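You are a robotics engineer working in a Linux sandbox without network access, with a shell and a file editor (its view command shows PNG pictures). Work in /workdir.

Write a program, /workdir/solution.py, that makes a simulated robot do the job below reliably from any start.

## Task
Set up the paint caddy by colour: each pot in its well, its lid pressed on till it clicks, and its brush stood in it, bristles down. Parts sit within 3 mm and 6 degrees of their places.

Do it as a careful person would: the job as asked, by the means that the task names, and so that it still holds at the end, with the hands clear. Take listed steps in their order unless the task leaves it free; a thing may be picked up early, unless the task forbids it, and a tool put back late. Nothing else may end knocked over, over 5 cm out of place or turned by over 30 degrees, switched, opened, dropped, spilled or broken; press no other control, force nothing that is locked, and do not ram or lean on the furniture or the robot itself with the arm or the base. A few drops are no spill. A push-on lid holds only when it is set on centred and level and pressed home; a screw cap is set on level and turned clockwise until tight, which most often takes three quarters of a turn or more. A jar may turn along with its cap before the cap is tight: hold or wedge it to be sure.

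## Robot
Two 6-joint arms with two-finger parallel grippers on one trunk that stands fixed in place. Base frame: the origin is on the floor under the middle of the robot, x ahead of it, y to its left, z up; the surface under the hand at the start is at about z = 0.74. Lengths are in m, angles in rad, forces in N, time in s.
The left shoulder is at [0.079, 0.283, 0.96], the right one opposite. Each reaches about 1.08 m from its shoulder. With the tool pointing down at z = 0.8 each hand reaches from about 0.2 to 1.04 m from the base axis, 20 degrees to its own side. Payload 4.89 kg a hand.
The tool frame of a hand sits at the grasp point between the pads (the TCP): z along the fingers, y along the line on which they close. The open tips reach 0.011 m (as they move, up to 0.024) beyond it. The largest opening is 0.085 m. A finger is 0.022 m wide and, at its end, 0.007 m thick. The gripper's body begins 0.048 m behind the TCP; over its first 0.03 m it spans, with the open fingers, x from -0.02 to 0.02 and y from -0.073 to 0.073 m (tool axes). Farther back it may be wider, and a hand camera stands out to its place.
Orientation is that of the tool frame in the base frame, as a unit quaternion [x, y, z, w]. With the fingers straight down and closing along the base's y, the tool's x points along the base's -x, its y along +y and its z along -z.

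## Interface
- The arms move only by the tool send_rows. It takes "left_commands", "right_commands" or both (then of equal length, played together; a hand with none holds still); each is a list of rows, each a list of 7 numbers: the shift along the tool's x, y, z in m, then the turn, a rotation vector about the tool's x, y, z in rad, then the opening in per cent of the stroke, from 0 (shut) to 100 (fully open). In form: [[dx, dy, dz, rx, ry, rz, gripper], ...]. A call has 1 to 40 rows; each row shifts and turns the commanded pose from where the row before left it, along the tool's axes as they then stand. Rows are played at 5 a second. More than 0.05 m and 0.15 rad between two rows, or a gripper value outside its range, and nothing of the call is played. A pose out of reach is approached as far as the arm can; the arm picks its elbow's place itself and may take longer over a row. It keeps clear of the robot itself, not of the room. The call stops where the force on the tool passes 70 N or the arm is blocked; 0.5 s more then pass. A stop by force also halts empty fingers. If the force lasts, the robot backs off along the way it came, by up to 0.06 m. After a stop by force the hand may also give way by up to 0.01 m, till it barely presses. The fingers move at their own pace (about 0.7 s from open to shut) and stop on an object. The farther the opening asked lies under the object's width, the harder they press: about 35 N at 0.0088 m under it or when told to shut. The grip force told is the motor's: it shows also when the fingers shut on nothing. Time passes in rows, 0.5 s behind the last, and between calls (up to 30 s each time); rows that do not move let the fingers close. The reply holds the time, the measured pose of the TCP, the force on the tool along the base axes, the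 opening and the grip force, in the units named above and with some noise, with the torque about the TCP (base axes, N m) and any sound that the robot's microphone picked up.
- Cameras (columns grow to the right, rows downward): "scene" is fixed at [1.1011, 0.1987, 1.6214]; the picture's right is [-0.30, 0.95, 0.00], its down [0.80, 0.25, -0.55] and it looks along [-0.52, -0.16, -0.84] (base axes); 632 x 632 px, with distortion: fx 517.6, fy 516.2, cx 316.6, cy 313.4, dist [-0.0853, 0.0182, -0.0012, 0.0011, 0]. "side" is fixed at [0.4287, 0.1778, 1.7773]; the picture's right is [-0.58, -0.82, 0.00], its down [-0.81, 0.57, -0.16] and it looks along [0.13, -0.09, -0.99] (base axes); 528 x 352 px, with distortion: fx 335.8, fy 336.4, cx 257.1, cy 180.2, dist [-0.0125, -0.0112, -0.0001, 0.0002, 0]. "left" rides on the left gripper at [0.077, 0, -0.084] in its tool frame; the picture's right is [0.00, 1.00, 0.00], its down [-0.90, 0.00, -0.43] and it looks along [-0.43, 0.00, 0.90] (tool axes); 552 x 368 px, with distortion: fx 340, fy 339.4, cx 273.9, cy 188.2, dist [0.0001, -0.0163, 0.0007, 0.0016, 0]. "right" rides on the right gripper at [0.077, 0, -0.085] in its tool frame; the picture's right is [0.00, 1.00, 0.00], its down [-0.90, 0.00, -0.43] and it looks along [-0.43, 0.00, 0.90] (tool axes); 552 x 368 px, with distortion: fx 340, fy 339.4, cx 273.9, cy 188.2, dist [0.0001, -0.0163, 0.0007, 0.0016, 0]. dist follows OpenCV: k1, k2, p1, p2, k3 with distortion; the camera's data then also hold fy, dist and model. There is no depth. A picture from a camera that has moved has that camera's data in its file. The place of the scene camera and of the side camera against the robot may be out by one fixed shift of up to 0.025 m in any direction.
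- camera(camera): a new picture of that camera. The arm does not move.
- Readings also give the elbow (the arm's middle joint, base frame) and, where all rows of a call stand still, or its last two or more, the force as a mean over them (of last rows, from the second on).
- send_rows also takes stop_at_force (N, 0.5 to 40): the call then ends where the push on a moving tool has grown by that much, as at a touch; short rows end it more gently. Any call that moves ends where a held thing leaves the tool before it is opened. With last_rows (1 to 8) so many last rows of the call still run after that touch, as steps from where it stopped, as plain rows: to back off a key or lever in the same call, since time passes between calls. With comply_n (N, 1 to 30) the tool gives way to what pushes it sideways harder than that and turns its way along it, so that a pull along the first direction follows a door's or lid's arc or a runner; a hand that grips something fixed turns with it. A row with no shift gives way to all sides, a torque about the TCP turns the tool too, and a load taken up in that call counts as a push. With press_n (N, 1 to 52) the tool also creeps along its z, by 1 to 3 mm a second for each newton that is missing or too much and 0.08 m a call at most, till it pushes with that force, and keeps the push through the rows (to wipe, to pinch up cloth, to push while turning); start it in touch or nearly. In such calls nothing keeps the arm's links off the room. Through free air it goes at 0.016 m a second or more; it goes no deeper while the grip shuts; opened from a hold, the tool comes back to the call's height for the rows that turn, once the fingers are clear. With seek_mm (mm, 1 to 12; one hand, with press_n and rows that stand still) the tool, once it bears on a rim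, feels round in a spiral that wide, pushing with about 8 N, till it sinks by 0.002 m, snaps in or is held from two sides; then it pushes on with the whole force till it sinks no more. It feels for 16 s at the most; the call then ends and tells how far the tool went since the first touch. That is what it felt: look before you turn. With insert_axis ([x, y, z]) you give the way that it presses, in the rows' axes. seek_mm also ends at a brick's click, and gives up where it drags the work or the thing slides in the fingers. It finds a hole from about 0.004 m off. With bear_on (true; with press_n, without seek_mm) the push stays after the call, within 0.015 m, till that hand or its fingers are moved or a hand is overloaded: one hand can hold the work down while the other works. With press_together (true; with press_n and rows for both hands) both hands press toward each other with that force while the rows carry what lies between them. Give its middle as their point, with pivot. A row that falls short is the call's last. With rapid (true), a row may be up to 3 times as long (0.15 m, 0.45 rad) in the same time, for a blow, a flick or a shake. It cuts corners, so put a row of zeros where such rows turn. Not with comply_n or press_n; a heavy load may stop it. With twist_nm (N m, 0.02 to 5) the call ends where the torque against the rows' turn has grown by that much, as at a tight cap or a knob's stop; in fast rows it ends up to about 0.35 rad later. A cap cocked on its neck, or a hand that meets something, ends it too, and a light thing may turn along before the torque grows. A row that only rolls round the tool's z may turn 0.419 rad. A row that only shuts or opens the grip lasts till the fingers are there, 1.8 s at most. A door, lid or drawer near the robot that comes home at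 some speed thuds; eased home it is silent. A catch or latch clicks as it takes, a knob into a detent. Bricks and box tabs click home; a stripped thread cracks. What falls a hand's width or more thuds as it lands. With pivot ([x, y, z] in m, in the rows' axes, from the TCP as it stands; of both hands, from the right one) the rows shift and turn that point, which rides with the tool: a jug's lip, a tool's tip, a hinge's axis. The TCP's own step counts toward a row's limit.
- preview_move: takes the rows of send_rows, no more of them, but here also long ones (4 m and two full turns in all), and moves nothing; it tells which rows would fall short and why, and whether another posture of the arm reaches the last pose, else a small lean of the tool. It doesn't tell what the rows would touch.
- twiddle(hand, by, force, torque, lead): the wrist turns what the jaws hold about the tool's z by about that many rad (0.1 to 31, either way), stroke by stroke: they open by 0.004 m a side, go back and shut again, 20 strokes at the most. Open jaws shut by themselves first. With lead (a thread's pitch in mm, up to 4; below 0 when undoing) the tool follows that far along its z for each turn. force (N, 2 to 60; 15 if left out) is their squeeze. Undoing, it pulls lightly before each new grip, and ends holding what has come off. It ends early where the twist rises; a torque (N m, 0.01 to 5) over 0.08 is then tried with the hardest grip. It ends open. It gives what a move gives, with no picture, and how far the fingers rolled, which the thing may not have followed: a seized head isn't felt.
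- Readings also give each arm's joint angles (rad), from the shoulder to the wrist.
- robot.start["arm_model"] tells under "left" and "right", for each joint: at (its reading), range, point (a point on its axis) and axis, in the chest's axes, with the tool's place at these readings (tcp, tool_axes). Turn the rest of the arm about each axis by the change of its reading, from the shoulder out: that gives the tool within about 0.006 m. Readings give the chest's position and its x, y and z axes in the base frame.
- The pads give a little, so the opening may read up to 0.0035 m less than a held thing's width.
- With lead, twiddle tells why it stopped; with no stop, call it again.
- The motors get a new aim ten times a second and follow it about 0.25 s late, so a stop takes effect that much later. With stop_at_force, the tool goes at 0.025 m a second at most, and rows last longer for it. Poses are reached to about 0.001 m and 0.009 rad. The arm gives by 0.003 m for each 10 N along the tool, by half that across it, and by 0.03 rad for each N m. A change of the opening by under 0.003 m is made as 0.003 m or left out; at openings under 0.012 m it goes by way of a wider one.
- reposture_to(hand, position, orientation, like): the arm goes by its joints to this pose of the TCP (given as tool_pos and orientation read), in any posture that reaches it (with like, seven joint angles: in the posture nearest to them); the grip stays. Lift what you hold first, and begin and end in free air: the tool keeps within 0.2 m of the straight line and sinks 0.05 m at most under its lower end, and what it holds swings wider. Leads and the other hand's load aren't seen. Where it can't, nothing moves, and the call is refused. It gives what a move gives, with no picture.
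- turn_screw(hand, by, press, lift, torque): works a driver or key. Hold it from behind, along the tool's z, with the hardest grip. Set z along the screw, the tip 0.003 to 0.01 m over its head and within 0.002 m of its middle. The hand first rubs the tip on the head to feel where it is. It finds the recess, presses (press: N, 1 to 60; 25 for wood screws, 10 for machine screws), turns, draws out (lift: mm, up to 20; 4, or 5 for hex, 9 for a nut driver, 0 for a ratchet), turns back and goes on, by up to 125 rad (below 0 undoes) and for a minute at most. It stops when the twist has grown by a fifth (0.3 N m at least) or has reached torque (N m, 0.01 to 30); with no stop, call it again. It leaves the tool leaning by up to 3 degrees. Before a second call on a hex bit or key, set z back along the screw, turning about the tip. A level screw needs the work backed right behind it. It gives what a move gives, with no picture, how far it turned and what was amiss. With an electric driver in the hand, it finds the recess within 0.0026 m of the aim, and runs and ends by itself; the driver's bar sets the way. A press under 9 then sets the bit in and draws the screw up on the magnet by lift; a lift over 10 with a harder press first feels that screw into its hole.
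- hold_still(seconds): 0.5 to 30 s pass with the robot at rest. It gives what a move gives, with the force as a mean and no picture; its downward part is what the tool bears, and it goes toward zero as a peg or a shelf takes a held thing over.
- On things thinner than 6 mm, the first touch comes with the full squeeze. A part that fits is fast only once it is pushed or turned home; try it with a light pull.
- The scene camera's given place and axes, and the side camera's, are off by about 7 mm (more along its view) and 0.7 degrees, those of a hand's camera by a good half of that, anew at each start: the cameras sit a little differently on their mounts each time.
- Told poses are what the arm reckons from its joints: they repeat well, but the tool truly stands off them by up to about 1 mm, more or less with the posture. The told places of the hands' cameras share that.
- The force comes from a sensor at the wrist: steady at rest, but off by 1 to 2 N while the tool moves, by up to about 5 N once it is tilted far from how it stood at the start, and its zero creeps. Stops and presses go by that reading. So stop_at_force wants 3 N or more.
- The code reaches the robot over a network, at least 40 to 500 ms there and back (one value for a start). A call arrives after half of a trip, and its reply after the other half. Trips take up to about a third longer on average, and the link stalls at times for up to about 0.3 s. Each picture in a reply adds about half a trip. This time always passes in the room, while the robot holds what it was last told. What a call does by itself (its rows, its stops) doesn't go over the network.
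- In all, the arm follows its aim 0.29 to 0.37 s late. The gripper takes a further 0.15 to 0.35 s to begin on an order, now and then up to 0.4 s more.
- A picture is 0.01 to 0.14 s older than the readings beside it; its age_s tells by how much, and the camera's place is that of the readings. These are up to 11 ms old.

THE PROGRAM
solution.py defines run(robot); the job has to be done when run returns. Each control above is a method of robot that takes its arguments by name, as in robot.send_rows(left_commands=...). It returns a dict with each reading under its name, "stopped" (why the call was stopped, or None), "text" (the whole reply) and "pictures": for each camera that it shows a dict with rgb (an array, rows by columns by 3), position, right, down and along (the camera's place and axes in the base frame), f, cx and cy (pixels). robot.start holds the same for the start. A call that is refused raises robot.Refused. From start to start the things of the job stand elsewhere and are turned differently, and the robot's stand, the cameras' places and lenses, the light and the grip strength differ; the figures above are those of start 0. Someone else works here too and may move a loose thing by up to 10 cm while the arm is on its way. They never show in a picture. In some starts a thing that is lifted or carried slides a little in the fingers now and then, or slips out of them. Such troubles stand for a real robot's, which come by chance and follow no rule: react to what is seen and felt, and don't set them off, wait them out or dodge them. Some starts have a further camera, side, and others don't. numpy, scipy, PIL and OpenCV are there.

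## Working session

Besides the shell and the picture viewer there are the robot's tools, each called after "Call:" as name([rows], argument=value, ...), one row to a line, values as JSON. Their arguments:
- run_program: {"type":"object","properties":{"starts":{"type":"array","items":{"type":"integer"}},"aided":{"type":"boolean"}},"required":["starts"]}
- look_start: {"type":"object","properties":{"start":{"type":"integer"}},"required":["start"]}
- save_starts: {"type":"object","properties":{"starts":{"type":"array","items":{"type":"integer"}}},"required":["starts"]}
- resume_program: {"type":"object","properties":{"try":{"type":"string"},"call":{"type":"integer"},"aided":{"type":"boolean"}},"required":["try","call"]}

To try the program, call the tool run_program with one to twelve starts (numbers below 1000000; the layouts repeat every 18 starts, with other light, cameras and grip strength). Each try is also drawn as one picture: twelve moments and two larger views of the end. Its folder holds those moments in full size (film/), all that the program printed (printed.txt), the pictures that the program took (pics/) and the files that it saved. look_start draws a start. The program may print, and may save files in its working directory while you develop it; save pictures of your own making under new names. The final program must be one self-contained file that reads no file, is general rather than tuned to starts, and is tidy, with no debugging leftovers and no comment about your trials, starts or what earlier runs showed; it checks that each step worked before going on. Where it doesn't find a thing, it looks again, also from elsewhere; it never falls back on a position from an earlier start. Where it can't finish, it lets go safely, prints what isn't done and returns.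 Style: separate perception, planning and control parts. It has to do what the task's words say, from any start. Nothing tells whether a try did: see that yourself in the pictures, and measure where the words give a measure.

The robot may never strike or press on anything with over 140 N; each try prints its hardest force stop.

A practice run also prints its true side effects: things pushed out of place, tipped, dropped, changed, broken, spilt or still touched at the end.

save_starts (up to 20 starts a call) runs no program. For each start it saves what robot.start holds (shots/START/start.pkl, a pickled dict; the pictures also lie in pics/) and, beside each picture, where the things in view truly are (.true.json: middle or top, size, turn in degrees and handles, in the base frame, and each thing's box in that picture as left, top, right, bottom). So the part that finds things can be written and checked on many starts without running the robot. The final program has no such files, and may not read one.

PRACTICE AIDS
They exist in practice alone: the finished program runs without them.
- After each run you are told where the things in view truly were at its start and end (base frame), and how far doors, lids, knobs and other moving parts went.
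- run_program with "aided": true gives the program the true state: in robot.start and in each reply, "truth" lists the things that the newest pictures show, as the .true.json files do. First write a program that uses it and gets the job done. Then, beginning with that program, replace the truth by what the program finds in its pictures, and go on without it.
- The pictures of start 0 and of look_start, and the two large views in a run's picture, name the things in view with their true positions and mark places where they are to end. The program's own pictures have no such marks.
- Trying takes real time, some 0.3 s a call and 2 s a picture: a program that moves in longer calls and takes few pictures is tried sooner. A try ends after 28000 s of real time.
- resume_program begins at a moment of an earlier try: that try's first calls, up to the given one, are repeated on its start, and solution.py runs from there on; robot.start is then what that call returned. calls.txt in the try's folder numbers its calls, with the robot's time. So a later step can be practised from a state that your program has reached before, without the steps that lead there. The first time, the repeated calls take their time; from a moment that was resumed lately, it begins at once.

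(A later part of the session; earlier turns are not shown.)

```bash
cd /workdir; sed -n 420,810p src/b_see.py
```

```text
    cell = 0.002 if shape is BRUSH else 0.003
    for pixels in view.blobs(colour):
        places = view.onto_height(pixels[::max(1, len(pixels) // 3000)], sighted_at)[:, :2]
        if near is not None:
            places = places[norm(places - near[:2]) < FARTHEST_SHIFT]
        places = np.unique(np.rint(places / cell), axis=0) * cell
        if not 12 < len(places) < 5000:
            continue
        feet = np.c_[places, np.full(len(places), z)]
        score = likeness(view, shape, colour, feet, np.tile(UP, (len(feet), 1)))
        for _ in range(3 if stacked else 1):
            if score.max() > (0.3 if stacked else 0.4 if shape is BRUSH else 0.6):
                foot = feet[score.argmax()]
                sighting = fit_part([view], Part(shape, colour, foot), STANDING)
                if convincing(view, sighting, stacked):
                    found.append(sighting)
                score[norm(feet - foot) < 0.005] = 0
    return sorted(found, key=lambda sighting: -sighting.score)


def find_held(view, expected):
    """The part between the pads, which may have slid or pivoted there, or None."""
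    shape, tool = expected.shape, view.tool
    pivot = expected.at(shape.grip_height)
    options = grid(np.arange(-0.012, 0.013, 0.002), np.arange(-0.012, 0.025, 0.002),
                   np.arange(-0.6, 0.61, 0.03 if shape is BRUSH else 0.1))
    axes = turn_by(options[:, 2:] * tool.axes[:, 1]) @ expected.axis
    feet = pivot + options[:, :2] @ tool.axes[:, ::2].T - shape.grip_height * axes
    score = likeness(view, shape, expected.colour, feet, axes)
    best = np.argmax(score - norm(options * (6, 3, 0.15)))
    kept, moved = (fit_part([view], start, IN_GRIP, tool.axes, (8, 6, 4, 4, 2.5, 2.5))
                   for start in (expected, replace(expected, foot=feet[best], axis=axes[best])))
    free = moved if moved.score > kept.score + 0.05 else kept
    if angle_between(free.part.axis, expected.axis) < {POT: 0.045, LID: 0.07, BRUSH: 0.04}[shape]:
        foot = free.part.at(shape.grip_height) - shape.grip_height * expected.axis
        free = fit_part([view], replace(expected, foot=foot), SLIDING, tool.axes, (2.5, 2.5))
    if free.score > (0.5 if shape is BRUSH else 0.9):
        return free.part
    handle = view.labels_at(expected.at(np.linspace(0.06, 0.135, 20)[:, None]))
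    unmoved = shape is BRUSH and np.mean(handle == COLOURS.index(expected.colour)) > 0.75
    return expected if unmoved else None


# ---- parts that have fallen -----------------------------------------------------------------

def colour_clouds(views, colour, places):
    """Clumps of those places that the views agree on showing in a colour, the clearest first."""
    votes = np.zeros(len(places))
    for view in views:
        labels = view.labels_at(places)
        votes += np.where(labels == COLOURS.index(colour), 1.0, -1.5 * (labels != HIDDEN))
    places, votes = places[votes >= 2], votes[votes >= 2]
    clouds = []
    while len(places) and len(clouds) < 3:
        best = places[votes == votes.max()]
        near = norm(places - best[np.argmin(norm(best - np.median(best, axis=0)))]) < 0.075
        cloud = places[near & (votes >= 0.5 * votes.max())]
        if len(cloud) >= 10:
            clouds.append(cloud)
        places, votes = places[~near], votes[~near]
    return clouds


def guess_poses(views, shape, colour, cloud, count=1200):
    """The likeliest pose of a part that fills a cloud of places, and the same turned end over end."""
    random = np.random.default_rng(0)
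    heart_height = 0.1 if shape is BRUSH else shape.height / 2
    hearts = cloud.mean(axis=0) + random.normal(0, 0.004, (count, 3))
    hearts[:, 2] = random.uniform(cloud[:, 2].min(), cloud[:, 2].mean() + 0.005, count)
    axes = unit(random.normal(size=(count, 3)))
    if shape is BRUSH:
        along = np.linalg.svd(cloud - cloud.mean(axis=0), full_matrices=False)[2][0]
        axes = unit(0.3 * axes + np.sign(axes[:, :1]) * along)
    for slack in shape.radius * np.array([0.4, 0.3, 0.25, 0.2, 0.15, 0.1, 0.1]):
        feet = hearts - heart_height * axes
        score = sum(likeness(view, shape, colour, feet, axes, max(slack, 0.0025)) for view in views)
        best = np.argsort(-score)[:count // 20]
        part = Part(shape, colour, feet[best[0]], axes[best[0]])
        parents = random.choice(best, count)
        hearts = hearts[parents] + random.normal(0, 0.3 * max(slack, 0.004), (count, 3))
        axes = unit(axes[parents] + random.normal(0, 12 * slack, (count, 3)))
    low, high = shape.profile[0][1], shape.profile[-1][1]
    return [part, replace(part, foot=part.at(low + high), axis=-part.axis)]


def locate(views, guesses):
    """The sighting that the views bear out best, starting from some guessed poses, or None."""
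    sightings = [fit_part(views, guess, ANY_POSE, reaches=(8, 6, 4, 2.5, 2.5)) for guess in guesses]
    best = max(sightings, key=lambda sighting: sighting.score - sighting.mouth_missing)
    return best if best.outline > 0.4 and best.mouth_missing < 0.45 else None


# ---- the caddy ------------------------------------------------------------------------------

def ring_maps(view, z, cell=0.003):
    """For each colour, how much each place at height z looks like the middle of its ring."""
    xs, ys = np.arange(0.3, 1.15, cell), np.arange(-0.6, 0.6, cell)
    places = grid(xs, ys, [z]).reshape(len(xs), len(ys), 3)
    labels = view.labels_at(places)
    offsets = np.arange(-15, 16) * cell
    radius = np.hypot(*np.meshgrid(offsets, offsets))

    def share(label, low, high):
        band = ((radius > low) & (radius < high)).astype(np.float32)
        return cv2.filter2D((labels == label).astype(np.float32), -1, band / band.sum())

    wood = share(WOOD, RING_RADIUS + 0.002, RING_RADIUS + 0.008)
    return places, {colour: wood * share(index, RING_RADIUS - 0.007, RING_RADIUS - 0.001)
                    for index, colour in enumerate(COLOURS)}


def find_wells(views, z):
    """The middle of each colour's ring, where one shows clearly."""
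    wells, best = {}, dict.fromkeys(COLOURS, 0.5)
    for view in views:
        places, maps = ring_maps(view, z)
        for colour, scores in maps.items():
            if scores.max() > best[colour]:
                best[colour] = scores.max()
                wells[colour] = places.reshape(-1, 3)[scores.argmax()]
    return wells


def fit_ring(view, centre, colour):
    """The exact middle of a ring that lies near centre, or None."""
    for reach in (8, 4, 2.5):
        points, across, distance, _ = trace(view, ring_edges(centre, view.eye), colour, reach, "ring")
        size = view.pixel_size(points)
        step, left = robust_step(across[:, :2] / size[:, None], distance / size, (0.01, 0.01),
                                 np.zeros(2), 0.4 * reach)
        centre = centre + np.r_[step, 0]
    return centre if np.sum(np.abs(left) < 1.5) > 28 else None


def move_rigidly(wells, seen):
    """All wells moved along with the ones that were seen, or None if those disagree."""
    old, new = (np.array([source[colour] for colour in seen]) for source in (wells, seen))
    a, b = level(old - old.mean(axis=0)), level(new - new.mean(axis=0))
    turn = turn_by(np.arctan2(np.cross(a, b)[:, 2].sum(), dot(a, b).sum() + 1e-9) * UP)
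    if norm(a @ turn.T - b).max() > 0.004:
        return None
    shift = level(new.mean(axis=0) - turn @ old.mean(axis=0))
    return {colour: turn @ well + shift for colour, well in wells.items()}


def calibrate(views, wells):
    """Fit a hand camera's mount and the wells together to the rings, seen from several sides.

    Gives the mount, the wells, and for each view the share of the rings' edges that it confirms.
    """
    spread = np.r_[[0.008] * 3, [0.008] * 3, 0.005, [0.02] * 10, 0.0003]
    values = np.zeros(len(spread))
    for reach in (14, 10, 6, 4, 2.5, 2.5):
        rows, misfits, origins, in_view = [], [], [], np.zeros(len(views))
        for number, view in enumerate(views):
            view.remount(values[:6])
            for index, colour in enumerate(COLOURS):
                own = slice(7 + 2 * index, 9 + 2 * index)
                centre = wells[colour] + np.r_[values[own], values[6]]
                edges = ring_edges(centre, view.eye, RING_RADIUS + values[-1])
                points, across, distance, count = trace(view, edges, colour, reach, "ring")
                row = np.zeros((len(points), len(spread)))
                row[:, :3] = -across @ view.axes
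                row[:, 3:6] = -np.cross(points - view.eye, across) @ view.axes
                row[:, 6], row[:, own] = across[:, 2], across[:, :2]
                row[:, -1] = dot(across, points - centre) / RING_RADIUS
                size = view.pixel_size(points)
                rows.append(row / size[:, None])
                misfits.append(distance / size)
                origins += [number] * len(points)
                in_view[number] += count
        step, left = robust_step(np.vstack(rows), np.concatenate(misfits), spread, values,
                                 0.4 * reach)
        values += step
    confirmed = np.bincount(np.array(origins, int)[np.abs(left) < 1], minlength=len(views))
    fitted = {colour: wells[colour] + np.r_[values[7 + 2 * index:9 + 2 * index], values[6]]
              for index, colour in enumerate(COLOURS)}
    return values[:6], fitted, confirmed / np.maximum(in_view, 60)


# ---- the instruction card -------------------------------------------------------------------

def triangulate_marks(first, second):
    """Places of the distinct marks that two pictures share."""
    sift = cv2.SIFT_create(contrastThreshold=0.02)
    features = [sift.detectAndCompute((view.rgb.mean(axis=2) * 170).clip(0, 255).astype(np.uint8),
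                                      (view.labels != HIDDEN).astype(np.uint8))
                for view in (first, second)]
    (marks_a, codes_a), (marks_b, codes_b) = features
    if min(len(marks_a), len(marks_b)) < 2:
        return np.zeros((0, 3))
    pairs = [best for best, other in cv2.BFMatcher().knnMatch(codes_a, codes_b, k=2)
             if best.distance < 0.8 * other.distance]
    if not pairs:
        return np.zeros((0, 3))
    a = first.rays([marks_a[pair.queryIdx].pt for pair in pairs])
    b = second.rays([marks_b[pair.trainIdx].pt for pair in pairs])
    base, normal = second.eye - first.eye, np.cross(a, b)
    range_a = dot(np.cross(base, b), normal) / (dot(normal, normal) + 1e-12)
    meet = (np.abs(dot(base, unit(normal))) < 0.003) & (range_a > 0.12) & (range_a < 1.0)
    return (first.eye + a * range_a[:, None])[meet]


def find_card(marks):
    """A box whose face is the largest steep one that looks toward the robot, or None."""
    marks = marks[(marks[:, 2] > TABLE_Z + 0.02) & (np.abs(marks[:, 1]) < 0.65) & (marks[:, 0] < 1.4)]
    if len(marks) < 12:
        return None
    a, b, c = marks[np.random.default_rng(0).integers(len(marks), size=(3, 2000))]
    normals = unit(np.cross(b - a, c - a))
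    normals *= -np.sign(normals[:, :1])
    on_face = np.abs(marks @ normals.T - dot(a, normals)) < 0.007
    steep = (normals[:, 0] < -0.6) & (normals[:, 2] > -0.1)
    face = marks[on_face[:, np.argmax(on_face.sum(axis=0) * steep)]]
    if len(face) < 12:
        return None
    normal = np.linalg.svd(face - face.mean(axis=0), full_matrices=False)[2][2]
    normal *= -np.sign(normal[0])
    across = unit(np.cross(UP, normal))
    axes = np.column_stack([across, np.cross(normal, across), normal])
    low, high = np.percentile(face @ axes, (1, 99), axis=0)
    front = face.mean(axis=0) @ normal + 0.003
    low, high = np.r_[low[:2] - (0.025, 0.1), front - 0.2], np.r_[high[:2] + (0.025, 0.1), front]
    return Solid(axes @ (low + high) / 2, axes, tuple((high - low) / 2))


# ---- what stands where ----------------------------------------------------------------------

def rest_height(shape):
    return TABLE_Z + RACK_FLOOR * (shape is BRUSH)


class Scene:
    """What is known of the things on the table.

    A part is loose (upright on the table or in the rack), astray (in any other pose), placed,
    or none of these: then it is held, or its whereabouts are unknown.
    """

    def __init__(self):
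        self.loose, self.astray, self.placed = {}, {}, set()
        self.wells, self.clicked = {}, set()
        self.rack = self.card = None

    @property
    def caddy(self):
        return block_round(np.array(list(self.wells.values())), CADDY_HALF_SIZE, CADDY_HEIGHT)

    def goal(self, shape, colour):
        return Part(shape, colour, level(self.wells[colour]) + (TABLE_Z + shape.seat) * UP)

    def top_shape(self, colour):
        """The uppermost part that is in place in a well, or None."""
        return next((shape for shape in STACK[::-1] if (shape, colour) in self.placed), None)

    def fixtures(self):
        caddy = self.caddy if len(self.wells) == len(COLOURS) else None
        return [solid for solid in (caddy, self.rack, self.card) if solid]

    def parts(self, without=None):
        parts = [*self.loose.values(), *self.astray.values(), *(self.goal(*k) for k in self.placed)]
        return [part for part in parts if part.key != without]

    def solids(self, without=None):
        return [part.solid for part in self.parts(without)] + self.fixtures()

    def knows(self, key):
        return any(part.key == key for part in self.parts())

    def forget(self, key):
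        self.loose.pop(key, None)
        self.astray.pop(key, None)
        self.placed.discard(key)

    def note(self, part):
        """File a part by the pose in which it was seen. A lid counts as placed only by its click."""
        standing = Part(*part.key, level(part.middle) + rest_height(part.shape) * UP)
        self.forget(part.key)
        fast = part.shape is not LID or part.colour in self.clicked
        if fast and part.matches(self.goal(*part.key), 0.004, 0.1):
            self.placed.add(part.key)
        elif part.matches(standing, 0.003, 0.1):
            self.loose[part.key] = standing
        else:
            self.astray[part.key] = part

    def note_click(self, lid):
        self.clicked.add(lid.colour)
        self.note(lid)

    def isolate(self, views, key):
        """The views with the card, the rings and all other known parts hidden."""
        known = self.parts(key) + [Part(RING, colour, well) for colour, well in self.wells.items()]
        return [view.ignoring(known, self.card, key[1]) for view in views]

    def unexplained(self, views, key, places):
        """Clumps of the places that show in a part's colour though nothing known is there."""
        for solid in self.fixtures():
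            places = places[solid.distance(places) > 0]
        return colour_clouds(self.isolate(views, key), key[1], places)

    def find_roughly(self, views, key):
        """Places where a part may be, in whatever pose."""
        places = grid(np.arange(0.3, 1.15, 0.006), np.arange(-0.7, 0.7, 0.006),
                      TABLE_Z + np.arange(0.005, 0.12, 0.006))
        return [cloud.mean(axis=0) for cloud in self.unexplained(views, key, places)]

    def find_exactly(self, views, key, near):
        """The pose of a part that several close views show near a place, or None."""
        goal = self.goal(*key)
        if norm(level(goal.foot - near)) < 0.06 and self.shows_placed(views, goal):
            return goal
        span = np.arange(-0.1, 0.1, 0.003)
        places = grid(near[0] + span, near[1] + span, TABLE_Z + np.arange(0.002, 0.15, 0.003))
        isolated = self.isolate(views, key)
        for cloud in self.unexplained(views, key, places):
            if norm(level(cloud.mean(axis=0) - near)) < 0.06:
                sighting = locate(isolated, guess_poses(isolated, *key, cloud))
                if sighting:
                    return sighting.part
        return None

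    def find_loose(self, views, shape, colour, near=None):
        """A part that stands on the table or in the rack, where most views agree on it, or None."""
        z = rest_height(shape)
        taken = [solid for solid in self.fixtures() if shape is not BRUSH or solid is not self.rack]
        found = [sighting for view in views for sighting in find_upright(view, shape, colour, z, near)
                 if all(solid.distance(sighting.part.at(0.01)) > 0 for solid in taken)]
        if not found:
            return None
        feet = np.array([sighting.part.foot for sighting in found])
        weights = np.array([sighting.score ** 4 for sighting in found])
        support = (norm(feet[:, None] - feet) < 0.02) * weights
        group = support[np.argmax(support.sum(axis=1))]
        return Part(shape, colour, group @ feet / group.sum())

    def note_loose(self, views, keys, anywhere=False):
        """Update these loose parts; gives the keys of the ones that were seen."""
        seen = set()
        for key in keys:
            near = None if anywhere or key not in self.loose else self.loose[key].foot
            part = self.find_loose(views, *key, near)
            if part:
                self.loose[key] = part
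                seen.add(key)
        racked = [self.loose[key].foot for key in seen if key[0] is BRUSH]
        if len(racked) == len(COLOURS):
            self.rack = block_round(np.array(racked), RACK_HALF_SIZE, RACK_HEIGHT)
        return seen

    def note_layout(self, views):
        """Find the caddy, the loose parts, the rack and the card in a survey."""
        self.wells.update(find_wells(views, TABLE_Z + CADDY_HEIGHT))
        self.note_loose(views, [key for key in ALL_KEYS if key[0] is BRUSH])
        marks = np.vstack([triangulate_marks(*pair) for pair in zip(views, views[1:])])
        for solid in self.solids():
            marks = marks[solid.distance(marks) > 0.015]
        self.card = find_card(marks) or self.card
        self.note_loose(views, ALL_KEYS, anywhere=True)

    def shows_placed(self, views, goal):
        """Whether the views show a part standing at its goal."""
        if goal.shape is BRUSH:
            views = self.isolate(views, goal.key)
        spread, shift = (STANDING, 0.005) if len(views) == 1 else (ANY_POSE, 0.007)
        sighting = fit_part(views, goal, spread, reaches=(8, 8, 6, 4, 2.5, 2.5))
        return (sighting.part.matches(goal, shift, 0.1)
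                and (sighting.outline > 0.5 if goal.shape is BRUSH else sighting.mouth > 0.55))

    def note_caddy(self, view):
        """Follow the caddy by its empty rings, pots and lids; gives the middles that were seen."""
        rings = find_wells([view], TABLE_Z + CADDY_HEIGHT)
        seen = {}
        for colour, well in self.wells.items():
            shape = self.top_shape(colour)
            if shape is None and colour in rings:
                seen[colour] = fit_ring(view, rings[colour], colour)
            elif shape in (POT, LID):
                found = find_upright(view, shape, colour, TABLE_Z + shape.seat, well, stacked=True)
                seen[colour] = found[0].part.foot if found else None
        seen = {colour: middle for colour, middle in seen.items() if middle is not None}
        subsets = [seen] + [{c: seen[c] for c in seen if c != odd} for odd in seen if len(seen) > 2]
        for subset in filter(None, subsets):
            moved = move_rigidly(self.wells, subset)
            if moved:
                self.wells = moved
                return subset
        return {}
```

```bash
cd /workdir; cat src/c_plan.py
```

```text
# =============================================================================================
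# Planning
# =============================================================================================

ARM_BASE = np.array([0.06, 0.42, 0.96])
ARM_OFFSET, WRIST_LINK, HAND_LENGTH = 0.134, 0.1, 0.242
LONGEST_STRETCH, ROLL_LIMIT = 0.806, 2.92
PAD_HALF_WIDTH, PAD_LENGTH, PAD_INSET, FINGER_THICKNESS = 0.011, 0.035, 0.010, 0.007
FULL_OPENING, FINGER_PLAY = 0.085, 0.017
LEANS = {POT: (0, -0.12, -0.24, -0.36, -0.48), LID: (0, -0.12, -0.24, -0.36, -0.48),
         BRUSH: (0, -0.15, -0.3, -0.45, -0.6, -0.7, -0.8)}
STEEPEST_LEAN = 0.92
STRAY_GRIP_HEIGHTS = {POT: (0.032,), LID: (0.011,), BRUSH: (0.121, 0.105, 0.09, 0.07, 0.045)}

TABLE = Solid(np.array([0.8, 0.0, TABLE_Z - 0.5]), np.eye(3), (1.0, 1.0, 0.5))
SIDE_LIMIT = Solid(np.array([0.6, 1.2, 1.0]), np.eye(3), (1.0, 0.5, 1.0))


class NoWay(Trouble):
    """The arm can't get there without touching something."""


def tool_axes(yaw, lean):
    """Fingers down, tipped toward the direction yaw by -lean about their closing line."""
    return (turn_by(np.multiply.outer(yaw, UP)) @ np.diag([-1.0, 1.0, -1.0])
            @ turn_by(np.multiply.outer(lean, [0.0, 1.0, 0.0])))


def hand_spheres(width):
    """Centres (tool frame) and radii of spheres that fill the gripper and its camera."""
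    tip, half = tip_depth(width), width / 2
    finger = [(x, half + 0.0055, tip - back, 0.006)
              for x in (-0.005, 0.005) for back in (0.005, 0.016, 0.027, 0.038)]
    finger += [(0, half + 0.017, tip - 0.05, 0.015), (0, half + 0.012, -0.065, 0.02),
               (0, 0.05, -0.088, 0.02), (0, 0.015, -0.07, 0.022), (0.08, 0.012, -0.099, 0.024)]
    body = [(-0.04, 0, -0.103, 0.024), (0, 0, -0.115, 0.042), (0, 0, -0.16, 0.042),
            (0.045, 0, -0.115, 0.025), (0, 0, -0.2, 0.045)]
    spheres = np.vstack([finger, np.multiply(finger, (1, -1, 1, 1)), body])
    return spheres[:, :3], spheres[:, 3]


def part_spheres(part):
    shape = part.shape
    if shape is BRUSH:
        heights = np.linspace(0.006, shape.height - 0.006, 9)
        return part.at(heights[:, None]), np.full(9, shape.radius + 0.001)
    return part.middle[None], np.array([np.hypot(shape.radius, 0.4 * shape.height)])


def crowding(clearance):
    return np.where(clearance > 0.001, 10 * np.exp(-np.maximum(clearance, 0) / 0.006), np.inf)


class Arm:
    """Where an arm can reach, and what it would touch there."""

    def __init__(self, side):
        self.sign = 1 if side == "left" else -1
        self.base = ARM_BASE * (1, self.sign, 1)
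        self.rest = Pose(np.array([0.38, 0.42 * self.sign, 1.12]), tool_axes(0.0, 0.0))
        self.other_arm = Solid(np.array([0.2, -0.45 * self.sign, 1.3]), np.eye(3), (0.26, 0.15, 0.2))

    def heading(self, wrist):
        span = level(wrist - self.base)
        return (np.arctan2(span[..., 1], span[..., 0])
                + self.sign * np.arcsin(np.minimum(ARM_OFFSET / norm(span), 1)))

    def posture(self, poses):
        """The arm's heading, its wrist's roll, and the three wrist joints from the hand back."""
        across, along = poses.axes[..., 0], poses.axes[..., 2]
        wrist = poses.position - HAND_LENGTH * along
        heading = self.heading(wrist)
        lateral = np.stack([-np.sin(heading), np.cos(heading), 0 * heading], axis=-1)
        back = unit(np.cross(lateral, along))
        roll = np.arctan2(dot(np.cross(across, back), along), dot(across, back))
        bend = wrist + WRIST_LINK * back
        return heading, roll, np.stack([wrist, bend, bend + self.sign * ARM_OFFSET * lateral], -2)

    def strain(self, poses):
        """How near these poses are to the arm's limits; infinite beyond them."""
        _, roll, joints = self.posture(poses)
        stretch = norm(joints[..., 2, :] - self.base)
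        cost = (np.maximum(stretch - 0.76, 0) / 0.04) ** 2 + 0.15 * np.abs(roll)
        within = (stretch < LONGEST_STRETCH) & (stretch > 0.2) & (np.abs(roll) < ROLL_LIMIT)
        return np.where(within, cost, np.inf)

    def clearance(self, poses, spheres, solids):
        """The least gap between the solids and the wrist or some spheres fixed to the tool."""
        centres = np.concatenate([poses.to_base(spheres[0]), self.posture(poses)[2]], axis=-2)
        radii = np.r_[spheres[1], 0.062, 0.062, 0.062]
        return np.min([(solid.distance(centres) - radii).min(axis=-1)
                       for solid in solids + [self.other_arm, SIDE_LIMIT]], axis=0)

    def sweep(self, start, end, step):
        """Poses along the straight way from start to end that keeps the wrist within its range."""
        turn = end.axes @ start.axes.T
        *_, z, w = Rotation.from_matrix(turn).as_quat()
        wanted = sum(self.posture(end)[:2]) - sum(self.posture(start)[:2])
        twist = wanted + wrapped(2 * np.arctan2(z, w) - wanted)
        swing = vector_of(turn_by(-twist * UP) @ turn)
        shift = end.position - start.position
        count = int(max(norm(shift) / step, (abs(twist) + norm(swing)) / 0.14)) + 1
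        shares = np.linspace(0, 1, count + 1)[:, None]
        return Pose(start.position + shares * shift,
                    turn_by(shares * twist * UP) @ turn_by(shares * swing) @ start.axes)


def loaded_spheres(pose, width, held):
    """The hand's spheres and those of the part that it holds at this pose."""
    centres, radii = hand_spheres(width)
    if held is None:
        return centres, radii
    more_centres, more_radii = part_spheres(held)
    return np.vstack([centres, pose.to_tool(more_centres)]), np.r_[radii, more_radii]


def plan_route(arm, start, end, width, held, solids):
    """Corners of a way that goes straight up or down, across, and straight down or up.

    What is held goes no higher than it has to, so that it would not fall far.
    """
    spheres = loaded_spheres(start, width, held)
    ends = np.array([start.position[2], end.position[2]])
    sideways = unit(np.cross(UP, end.position - start.position))
    inward = unit(level(arm.base - (start.position + end.position) / 2))
    detours = [*np.outer((0, -0.05, 0.05, -0.1, 0.1, -0.2, 0.2), sideways), 0.15 * inward]
    heights = np.union1d(np.arange(ends.min(), ends.max() + 0.28, 0.015), ends)
    wanted = ends.min() if held else ends.max()
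    options = sorted(product(heights, detours), key=lambda o: abs(o[0] - wanted) + 0.7 * norm(o[1]))
    best, best_gap = None, 0.002
    for z, detour in options:
        first, last = (pose.shifted((z - pose.position[2]) * UP) for pose in (start, end))
        corners = [first, last]
        if detour.any():
            straight = arm.sweep(first, last, 0.01)
            corners.insert(1, straight[len(straight.position) // 2].shifted(detour))
        checked = [start] * int(z < ends[0]) + corners + [end] * int(z < ends[1])
        legs = [arm.sweep(a, b, 0.01) for a, b in zip(checked, checked[1:])]
        if all(np.isfinite(arm.strain(leg[1:])).all() for leg in legs):
            gap = min(arm.clearance(leg, spheres, solids + [TABLE]).min() for leg in legs)
            if gap > best_gap:
                best, best_gap = corners + [end], gap + 0.002
            if gap > 0.016:
                break
    if best is None:
        raise NoWay("there is no free way for the arm")
    return best


def opening_for(part, axes):
    return span(part, axes) + FINGER_PLAY


def grip_pose(part, axes, height=None):
    """The pose in which a tool with these axes takes a part at a height along it.

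    The tips stay clear of what the part rests on, and of what its foot may be stood on.
    """
    tip, half = tip_depth(span(part, axes)), opening_for(part, axes) / 2 + FINGER_THICKNESS
    depth = tip + 0.004 if endwise(part, axes) else tip - PAD_INSET
    pose = Pose(part.at(height or part.shape.grip_height) - depth * axes[:, 2], axes)
    floors = [(part.foot, part.axis)] * int(slant(pose, part) < 1.2) + [(part.lowest * UP, UP)]
    for origin, normal in floors:
        corners = pose.to_base(grid((-PAD_HALF_WIDTH, PAD_HALF_WIDTH), (-half, half), [tip]))
        pose = pose.shifted(max(0.0028 - dot(corners - origin, normal).min(), 0) * normal)
    return pose


def bite(pose, part):
    """The length of a part's side that lies between the pads."""
    x, _, z = pose.to_tool(part.at(np.arange(0, part.shape.height, 0.001)[:, None])).T
    inset = tip_depth(2 * part.shape.radius) - z
    return 0.001 * np.sum((np.abs(x) < PAD_HALF_WIDTH) & (inset > 0.0005) & (inset < PAD_LENGTH))


def slant(pose, part):
    """How far the tool is from coming straight onto the part's top."""
    return angle_between(-pose.axes[:, 2], part.axis)


def spins(pose, about):
    return pose.turned(turn_by(np.outer(np.arange(48) * np.pi / 24, UP)), about)


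def awkwardness(arm, poses, width, solids):
    """How hard it is for the open hand to come down to each of these poses and to leave it."""
    spheres = hand_spheres(width)
    gap = np.min([arm.clearance(poses.shifted(rise * UP), spheres, solids)
                  for rise in (0, 0.012, 0.025, 0.05, 0.08)], axis=0)
    strain = np.maximum(arm.strain(poses), arm.strain(poses.shifted(0.11 * UP)))
    cost = crowding(gap) + strain + 0.5 * np.isinf(arm.strain(poses.shifted(0.17 * UP)))
    return np.where(arm.clearance(poses, spheres, [TABLE]) > 0.002, cost, np.inf)


def best_spin(arm, pose, part, solids):
    """The cost and the pose of the least awkward turn of a grip about the vertical through a part."""
    poses = spins(pose, part.middle)
    cost = awkwardness(arm, poses, opening_for(part, pose.axes), solids)
    return cost.min(), poses[cost.argmin()]


def plan_grip(arm, part, goal, solids):
    """The cost and the pose of the best grip on a part that also brings it to its goal."""
    options = []
    for lean in LEANS[part.shape]:
        axes = tool_axes(0.0, lean)
        (take, pose), (put, _) = (best_spin(arm, grip_pose(p, axes), p, solids) for p in (part, goal))
        options.append((take + put + 3 * abs(lean) - 0.8 * arm.sign * part.foot[1], pose))
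    return min(options, key=lambda option: option[0])


def delivery_pose(pose, held, goal):
    """The nearest pose that brings what the tool holds at pose to the goal."""
    return pose.turned(turn_onto(held.axis, goal.axis), held.foot).shifted(goal.foot - held.foot)


def plan_delivery(arm, pose, held, goal, solids):
    cost, best = best_spin(arm, delivery_pose(pose, held, goal), goal, solids)
    if np.isinf(cost):
        raise Trouble(f"the {held} can't be brought to its place as it is held")
    return best


def stray_grips(arm, part, solids):
    """Costs and poses of the grips on a part in any pose, the best first."""
    shape, heading = part.shape, np.arctan2(part.axis[1], part.axis[0])
    yaws, leans, banks = grid((heading, heading + np.pi), np.linspace(-0.9, 0.9, 17),
                              np.arange(32) * np.pi / 16).T
    sidewise = turn_by(np.outer(banks, part.axis)) @ tool_axes(yaws, leans)
    sidewise = sidewise[(np.abs(sidewise[:, 2, 1]) < 0.4) & (sidewise[:, 2, 2] < -np.cos(STEEPEST_LEAN))]
    families = [[pose for pose in (grip_pose(part, axes, height) for axes in sidewise)
                 if bite(pose, part) > 0.0075] for height in STRAY_GRIP_HEIGHTS[shape]]
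    if shape is not BRUSH and abs(part.axis[2]) < 0.4:
        yaws, leans = grid((heading - np.pi / 2, heading + np.pi / 2), np.linspace(-0.6, 0.6, 7)).T
        ends = turn_onto(unit(level(part.axis)), part.axis) @ tool_axes(yaws, leans)
        families.append([grip_pose(part, axes, shape.height / 2) for axes in ends])
    options = []
    for rank, family in enumerate(families):
        if family:
            poses = Pose(np.array([p.position for p in family]), np.array([p.axes for p in family]))
            width = opening_for(part, family[0].axes)
            own = [arm.clearance(poses.shifted(rise * UP), hand_spheres(width), [part.solid])
                   for rise in (0, 0.012, 0.025)]
            cost = (awkwardness(arm, poses, width, solids) + rank + 8 * np.abs(poses.axes[:, 2, 1])
                    + angle_between(poses.axes[:, :, 2], -UP))
            options += zip(np.where(np.min(own, axis=0) > 0.002, cost, np.inf), family)
    return sorted((option for option in options if np.isfinite(option[0])), key=lambda o: o[0])


def free_spot(arm, solids):
    """A place on the table with room round it that the arm reaches well."""
    spots = grid(np.arange(0.5, 0.8, 0.02), np.arange(-0.44, 0.45, 0.02), [TABLE_Z])
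    room = np.min([solid.distance(spots + 0.02 * UP) for solid in solids], axis=0)
    handy = np.array([0.6, 0.3 * arm.sign, TABLE_Z])
    return spots[np.argmax(np.minimum(room, 0.16) - 0.15 * norm(spots - handy))]


def plan_laying(arm, grip, part, spot, solids):
    """Lay a part on its side at a spot, turned so that it can then be taken from its top end.

    Gives the cost, the tool's pose and the part as it will lie.
    """
    shape, options = part.shape, []
    closing = unit(level(grip.axes[:, 1]))
    for axis in np.outer((1, -1), closing if endwise(part, grip.axes) else np.cross(closing, UP)):
        lying = replace(part, foot=spot + shape.radius * UP - shape.height / 2 * axis, axis=axis)
        put = delivery_pose(grip, part, lying)
        if angle_between(put.axes[:, 2], -UP) > STEEPEST_LEAN or dot(axis, part.axis) < -0.5:
            continue
        heading = np.arctan2(axis[1], axis[0])
        retakes = [grip_pose(lying, tool_axes(heading + turn, lean), STRAY_GRIP_HEIGHTS[shape][0])
                   for turn, lean in ((0, np.pi / 4), (np.pi, -np.pi / 4))]
        putting, *retaking = (awkwardness(arm, spins(pose, spot), opening_for(lying, pose.axes), solids)
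                              for pose in [put] + retakes)
        cost = putting + np.min(retaking, axis=0)
        put = spins(put, spot)[cost.argmin()]
        options.append((cost.min(), put, part.carried(grip, put)))
    return min(options, key=lambda option: option[0], default=(np.inf, None, None))


def plan_retrieval(arm, part, goal, solids):
    """Plan to take up a stray part: to its goal at once, else to stand it, else to lay it anew.

    Gives the cost, the grip, and the tool's pose and the part's where it is set down on the way.
    """
    grips, spot = stray_grips(arm, part, solids), free_spot(arm, solids)
    standing = Part(*part.key, spot)
    options = [(np.inf, None, None, None)]
    for take, grip in [o for o in grips if slant(o[1], part) < STEEPEST_LEAN][:40]:
        angle = slant(grip, part)
        if dot(grip.position - part.foot, part.axis) > 0.1 if part.shape is BRUSH else angle < 0.3:
            cost, _ = best_spin(arm, delivery_pose(grip, part, goal), goal, solids)
            options.append((take + cost + 3 * angle, grip, None, None))
        elif part.shape is not BRUSH:
            cost, put = best_spin(arm, delivery_pose(grip, part, standing), standing, solids)
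            options.append((take + cost + 5, grip, put, standing))
    for take, grip in [o for o in grips if abs(slant(o[1], part) - np.pi / 2) < STEEPEST_LEAN][:12]:
        cost, put, lying = plan_laying(arm, grip, part, spot, solids)
        options.append((take + cost + 20, grip, put, lying))
    return min(options, key=lambda option: option[0])


def plan_viewpoint(arm, view, pose, rises, points, width, held, solids):
    """A pose a little over pose, and not that of the last view, from which the points are seen.

    held is what the fingers hold, as it would be at pose.
    """
    ahead = unit(level(-pose.axes[:, 0]))
    offsets = grid(np.arange(-0.135, 0.061, 0.015), (0, -0.025, 0.025, -0.05, 0.05), rises)
    poses = pose.shifted(offsets @ [ahead, np.cross(UP, ahead), UP])
    in_sight = view.share_in_sight(poses, points, width, held and held.carried(pose, view.tool))
    gap = arm.clearance(poses, loaded_spheres(pose, width, held), solids + [TABLE])
    cost = (12 * (1 - np.minimum(in_sight, 0.85 if held else 1.0)) + crowding(gap - 0.004)
            + norm(offsets * (10, 14, 20 if held else 5))
            + 0.3 * arm.strain(poses) + 2 * (norm(poses.position - view.tool.position) < 0.02))
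    if np.isinf(cost.min()):
        raise Trouble("there is no room to look from")
    return poses[cost.argmin()]


def points_round(centre, radius, depth=0.0):
    """A level circle round centre, its middle, and a point under it."""
    return np.vstack([centre + radius * circle(12), centre, centre - depth * UP])


def plan_look_round(arm, centre, solids, count):
    """Poses that look at centre from as different sides and distances as the arm can reach."""
    heading = arm.heading(centre)
    roll, lean, tip, distance = grid(np.arange(-1.8, 1.81, 0.3), (-0.25, 0, 0.35), (0, 0.25, 0.5),
                                     (0.11, 0.15, 0.28)).T
    outward = np.array([np.sin(heading), -np.cos(heading), 0])
    axes = turn_by(np.outer(tip, outward)) @ tool_axes(heading + roll, lean)
    poses = Pose(centre - distance[:, None] * axes[:, :, 2], axes)
    steep = unit(poses.to_base(np.array([[0.077, 0, -0.085]]))[:, 0] - centre)[:, 2] > 0.72
    free = arm.clearance(poses, hand_spheres(FULL_OPENING), solids) > 0.035
    usable = np.flatnonzero(steep & free & np.isfinite(arm.strain(poses.shifted(0.04 * UP))))
    if len(usable) < count:
        raise Trouble("a place can't be looked at from enough sides")
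    features = np.c_[axes[:, :, 0], 2.5 * axes[:, :, 2], 10 * distance][usable]
    chosen = [np.argmin(roll[usable] + distance[usable])]
    while len(chosen) < count:
        chosen.append(np.argmax(norm(features[:, None] - features[chosen]).min(axis=1)))
    return [poses[index] for index in sorted(usable[chosen], key=lambda index: roll[index])]


def survey_poses(arm, round_number):
    """Poses high over the arm's half of the table; each round looks from other places."""
    shift = (0.03, 0.04, 0.02) * np.sin(round_number * np.array([2.1, 1.3, 0.7]))
    stations = ((0.58, 0.33, 0.3), (0.68, 0.33, 0.0), (0.72, 0.29, -0.35), (0.72, 0.12, -0.35),
                (0.64, 0.12, 0.12))
    return [Pose(np.array([x, arm.sign * y, 1.15]) + shift, tool_axes(0.0, lean))
            for x, y, lean in stations]


def press_pose(lid, axes, width):
    """The pose near these axes in which both finger tips, or their lower edges, touch a lid's top."""
    edge = -PAD_HALF_WIDTH * np.sign(axes[2, 0])
    if angle_between(axes[:, 2], -UP) < 0.09:
        axes, edge = turn_onto(axes[:, 2], -UP) @ axes, 0.0
    return Pose(lid.at(LID.height) - axes @ [edge, 0, tip_depth(width)], axes)
```

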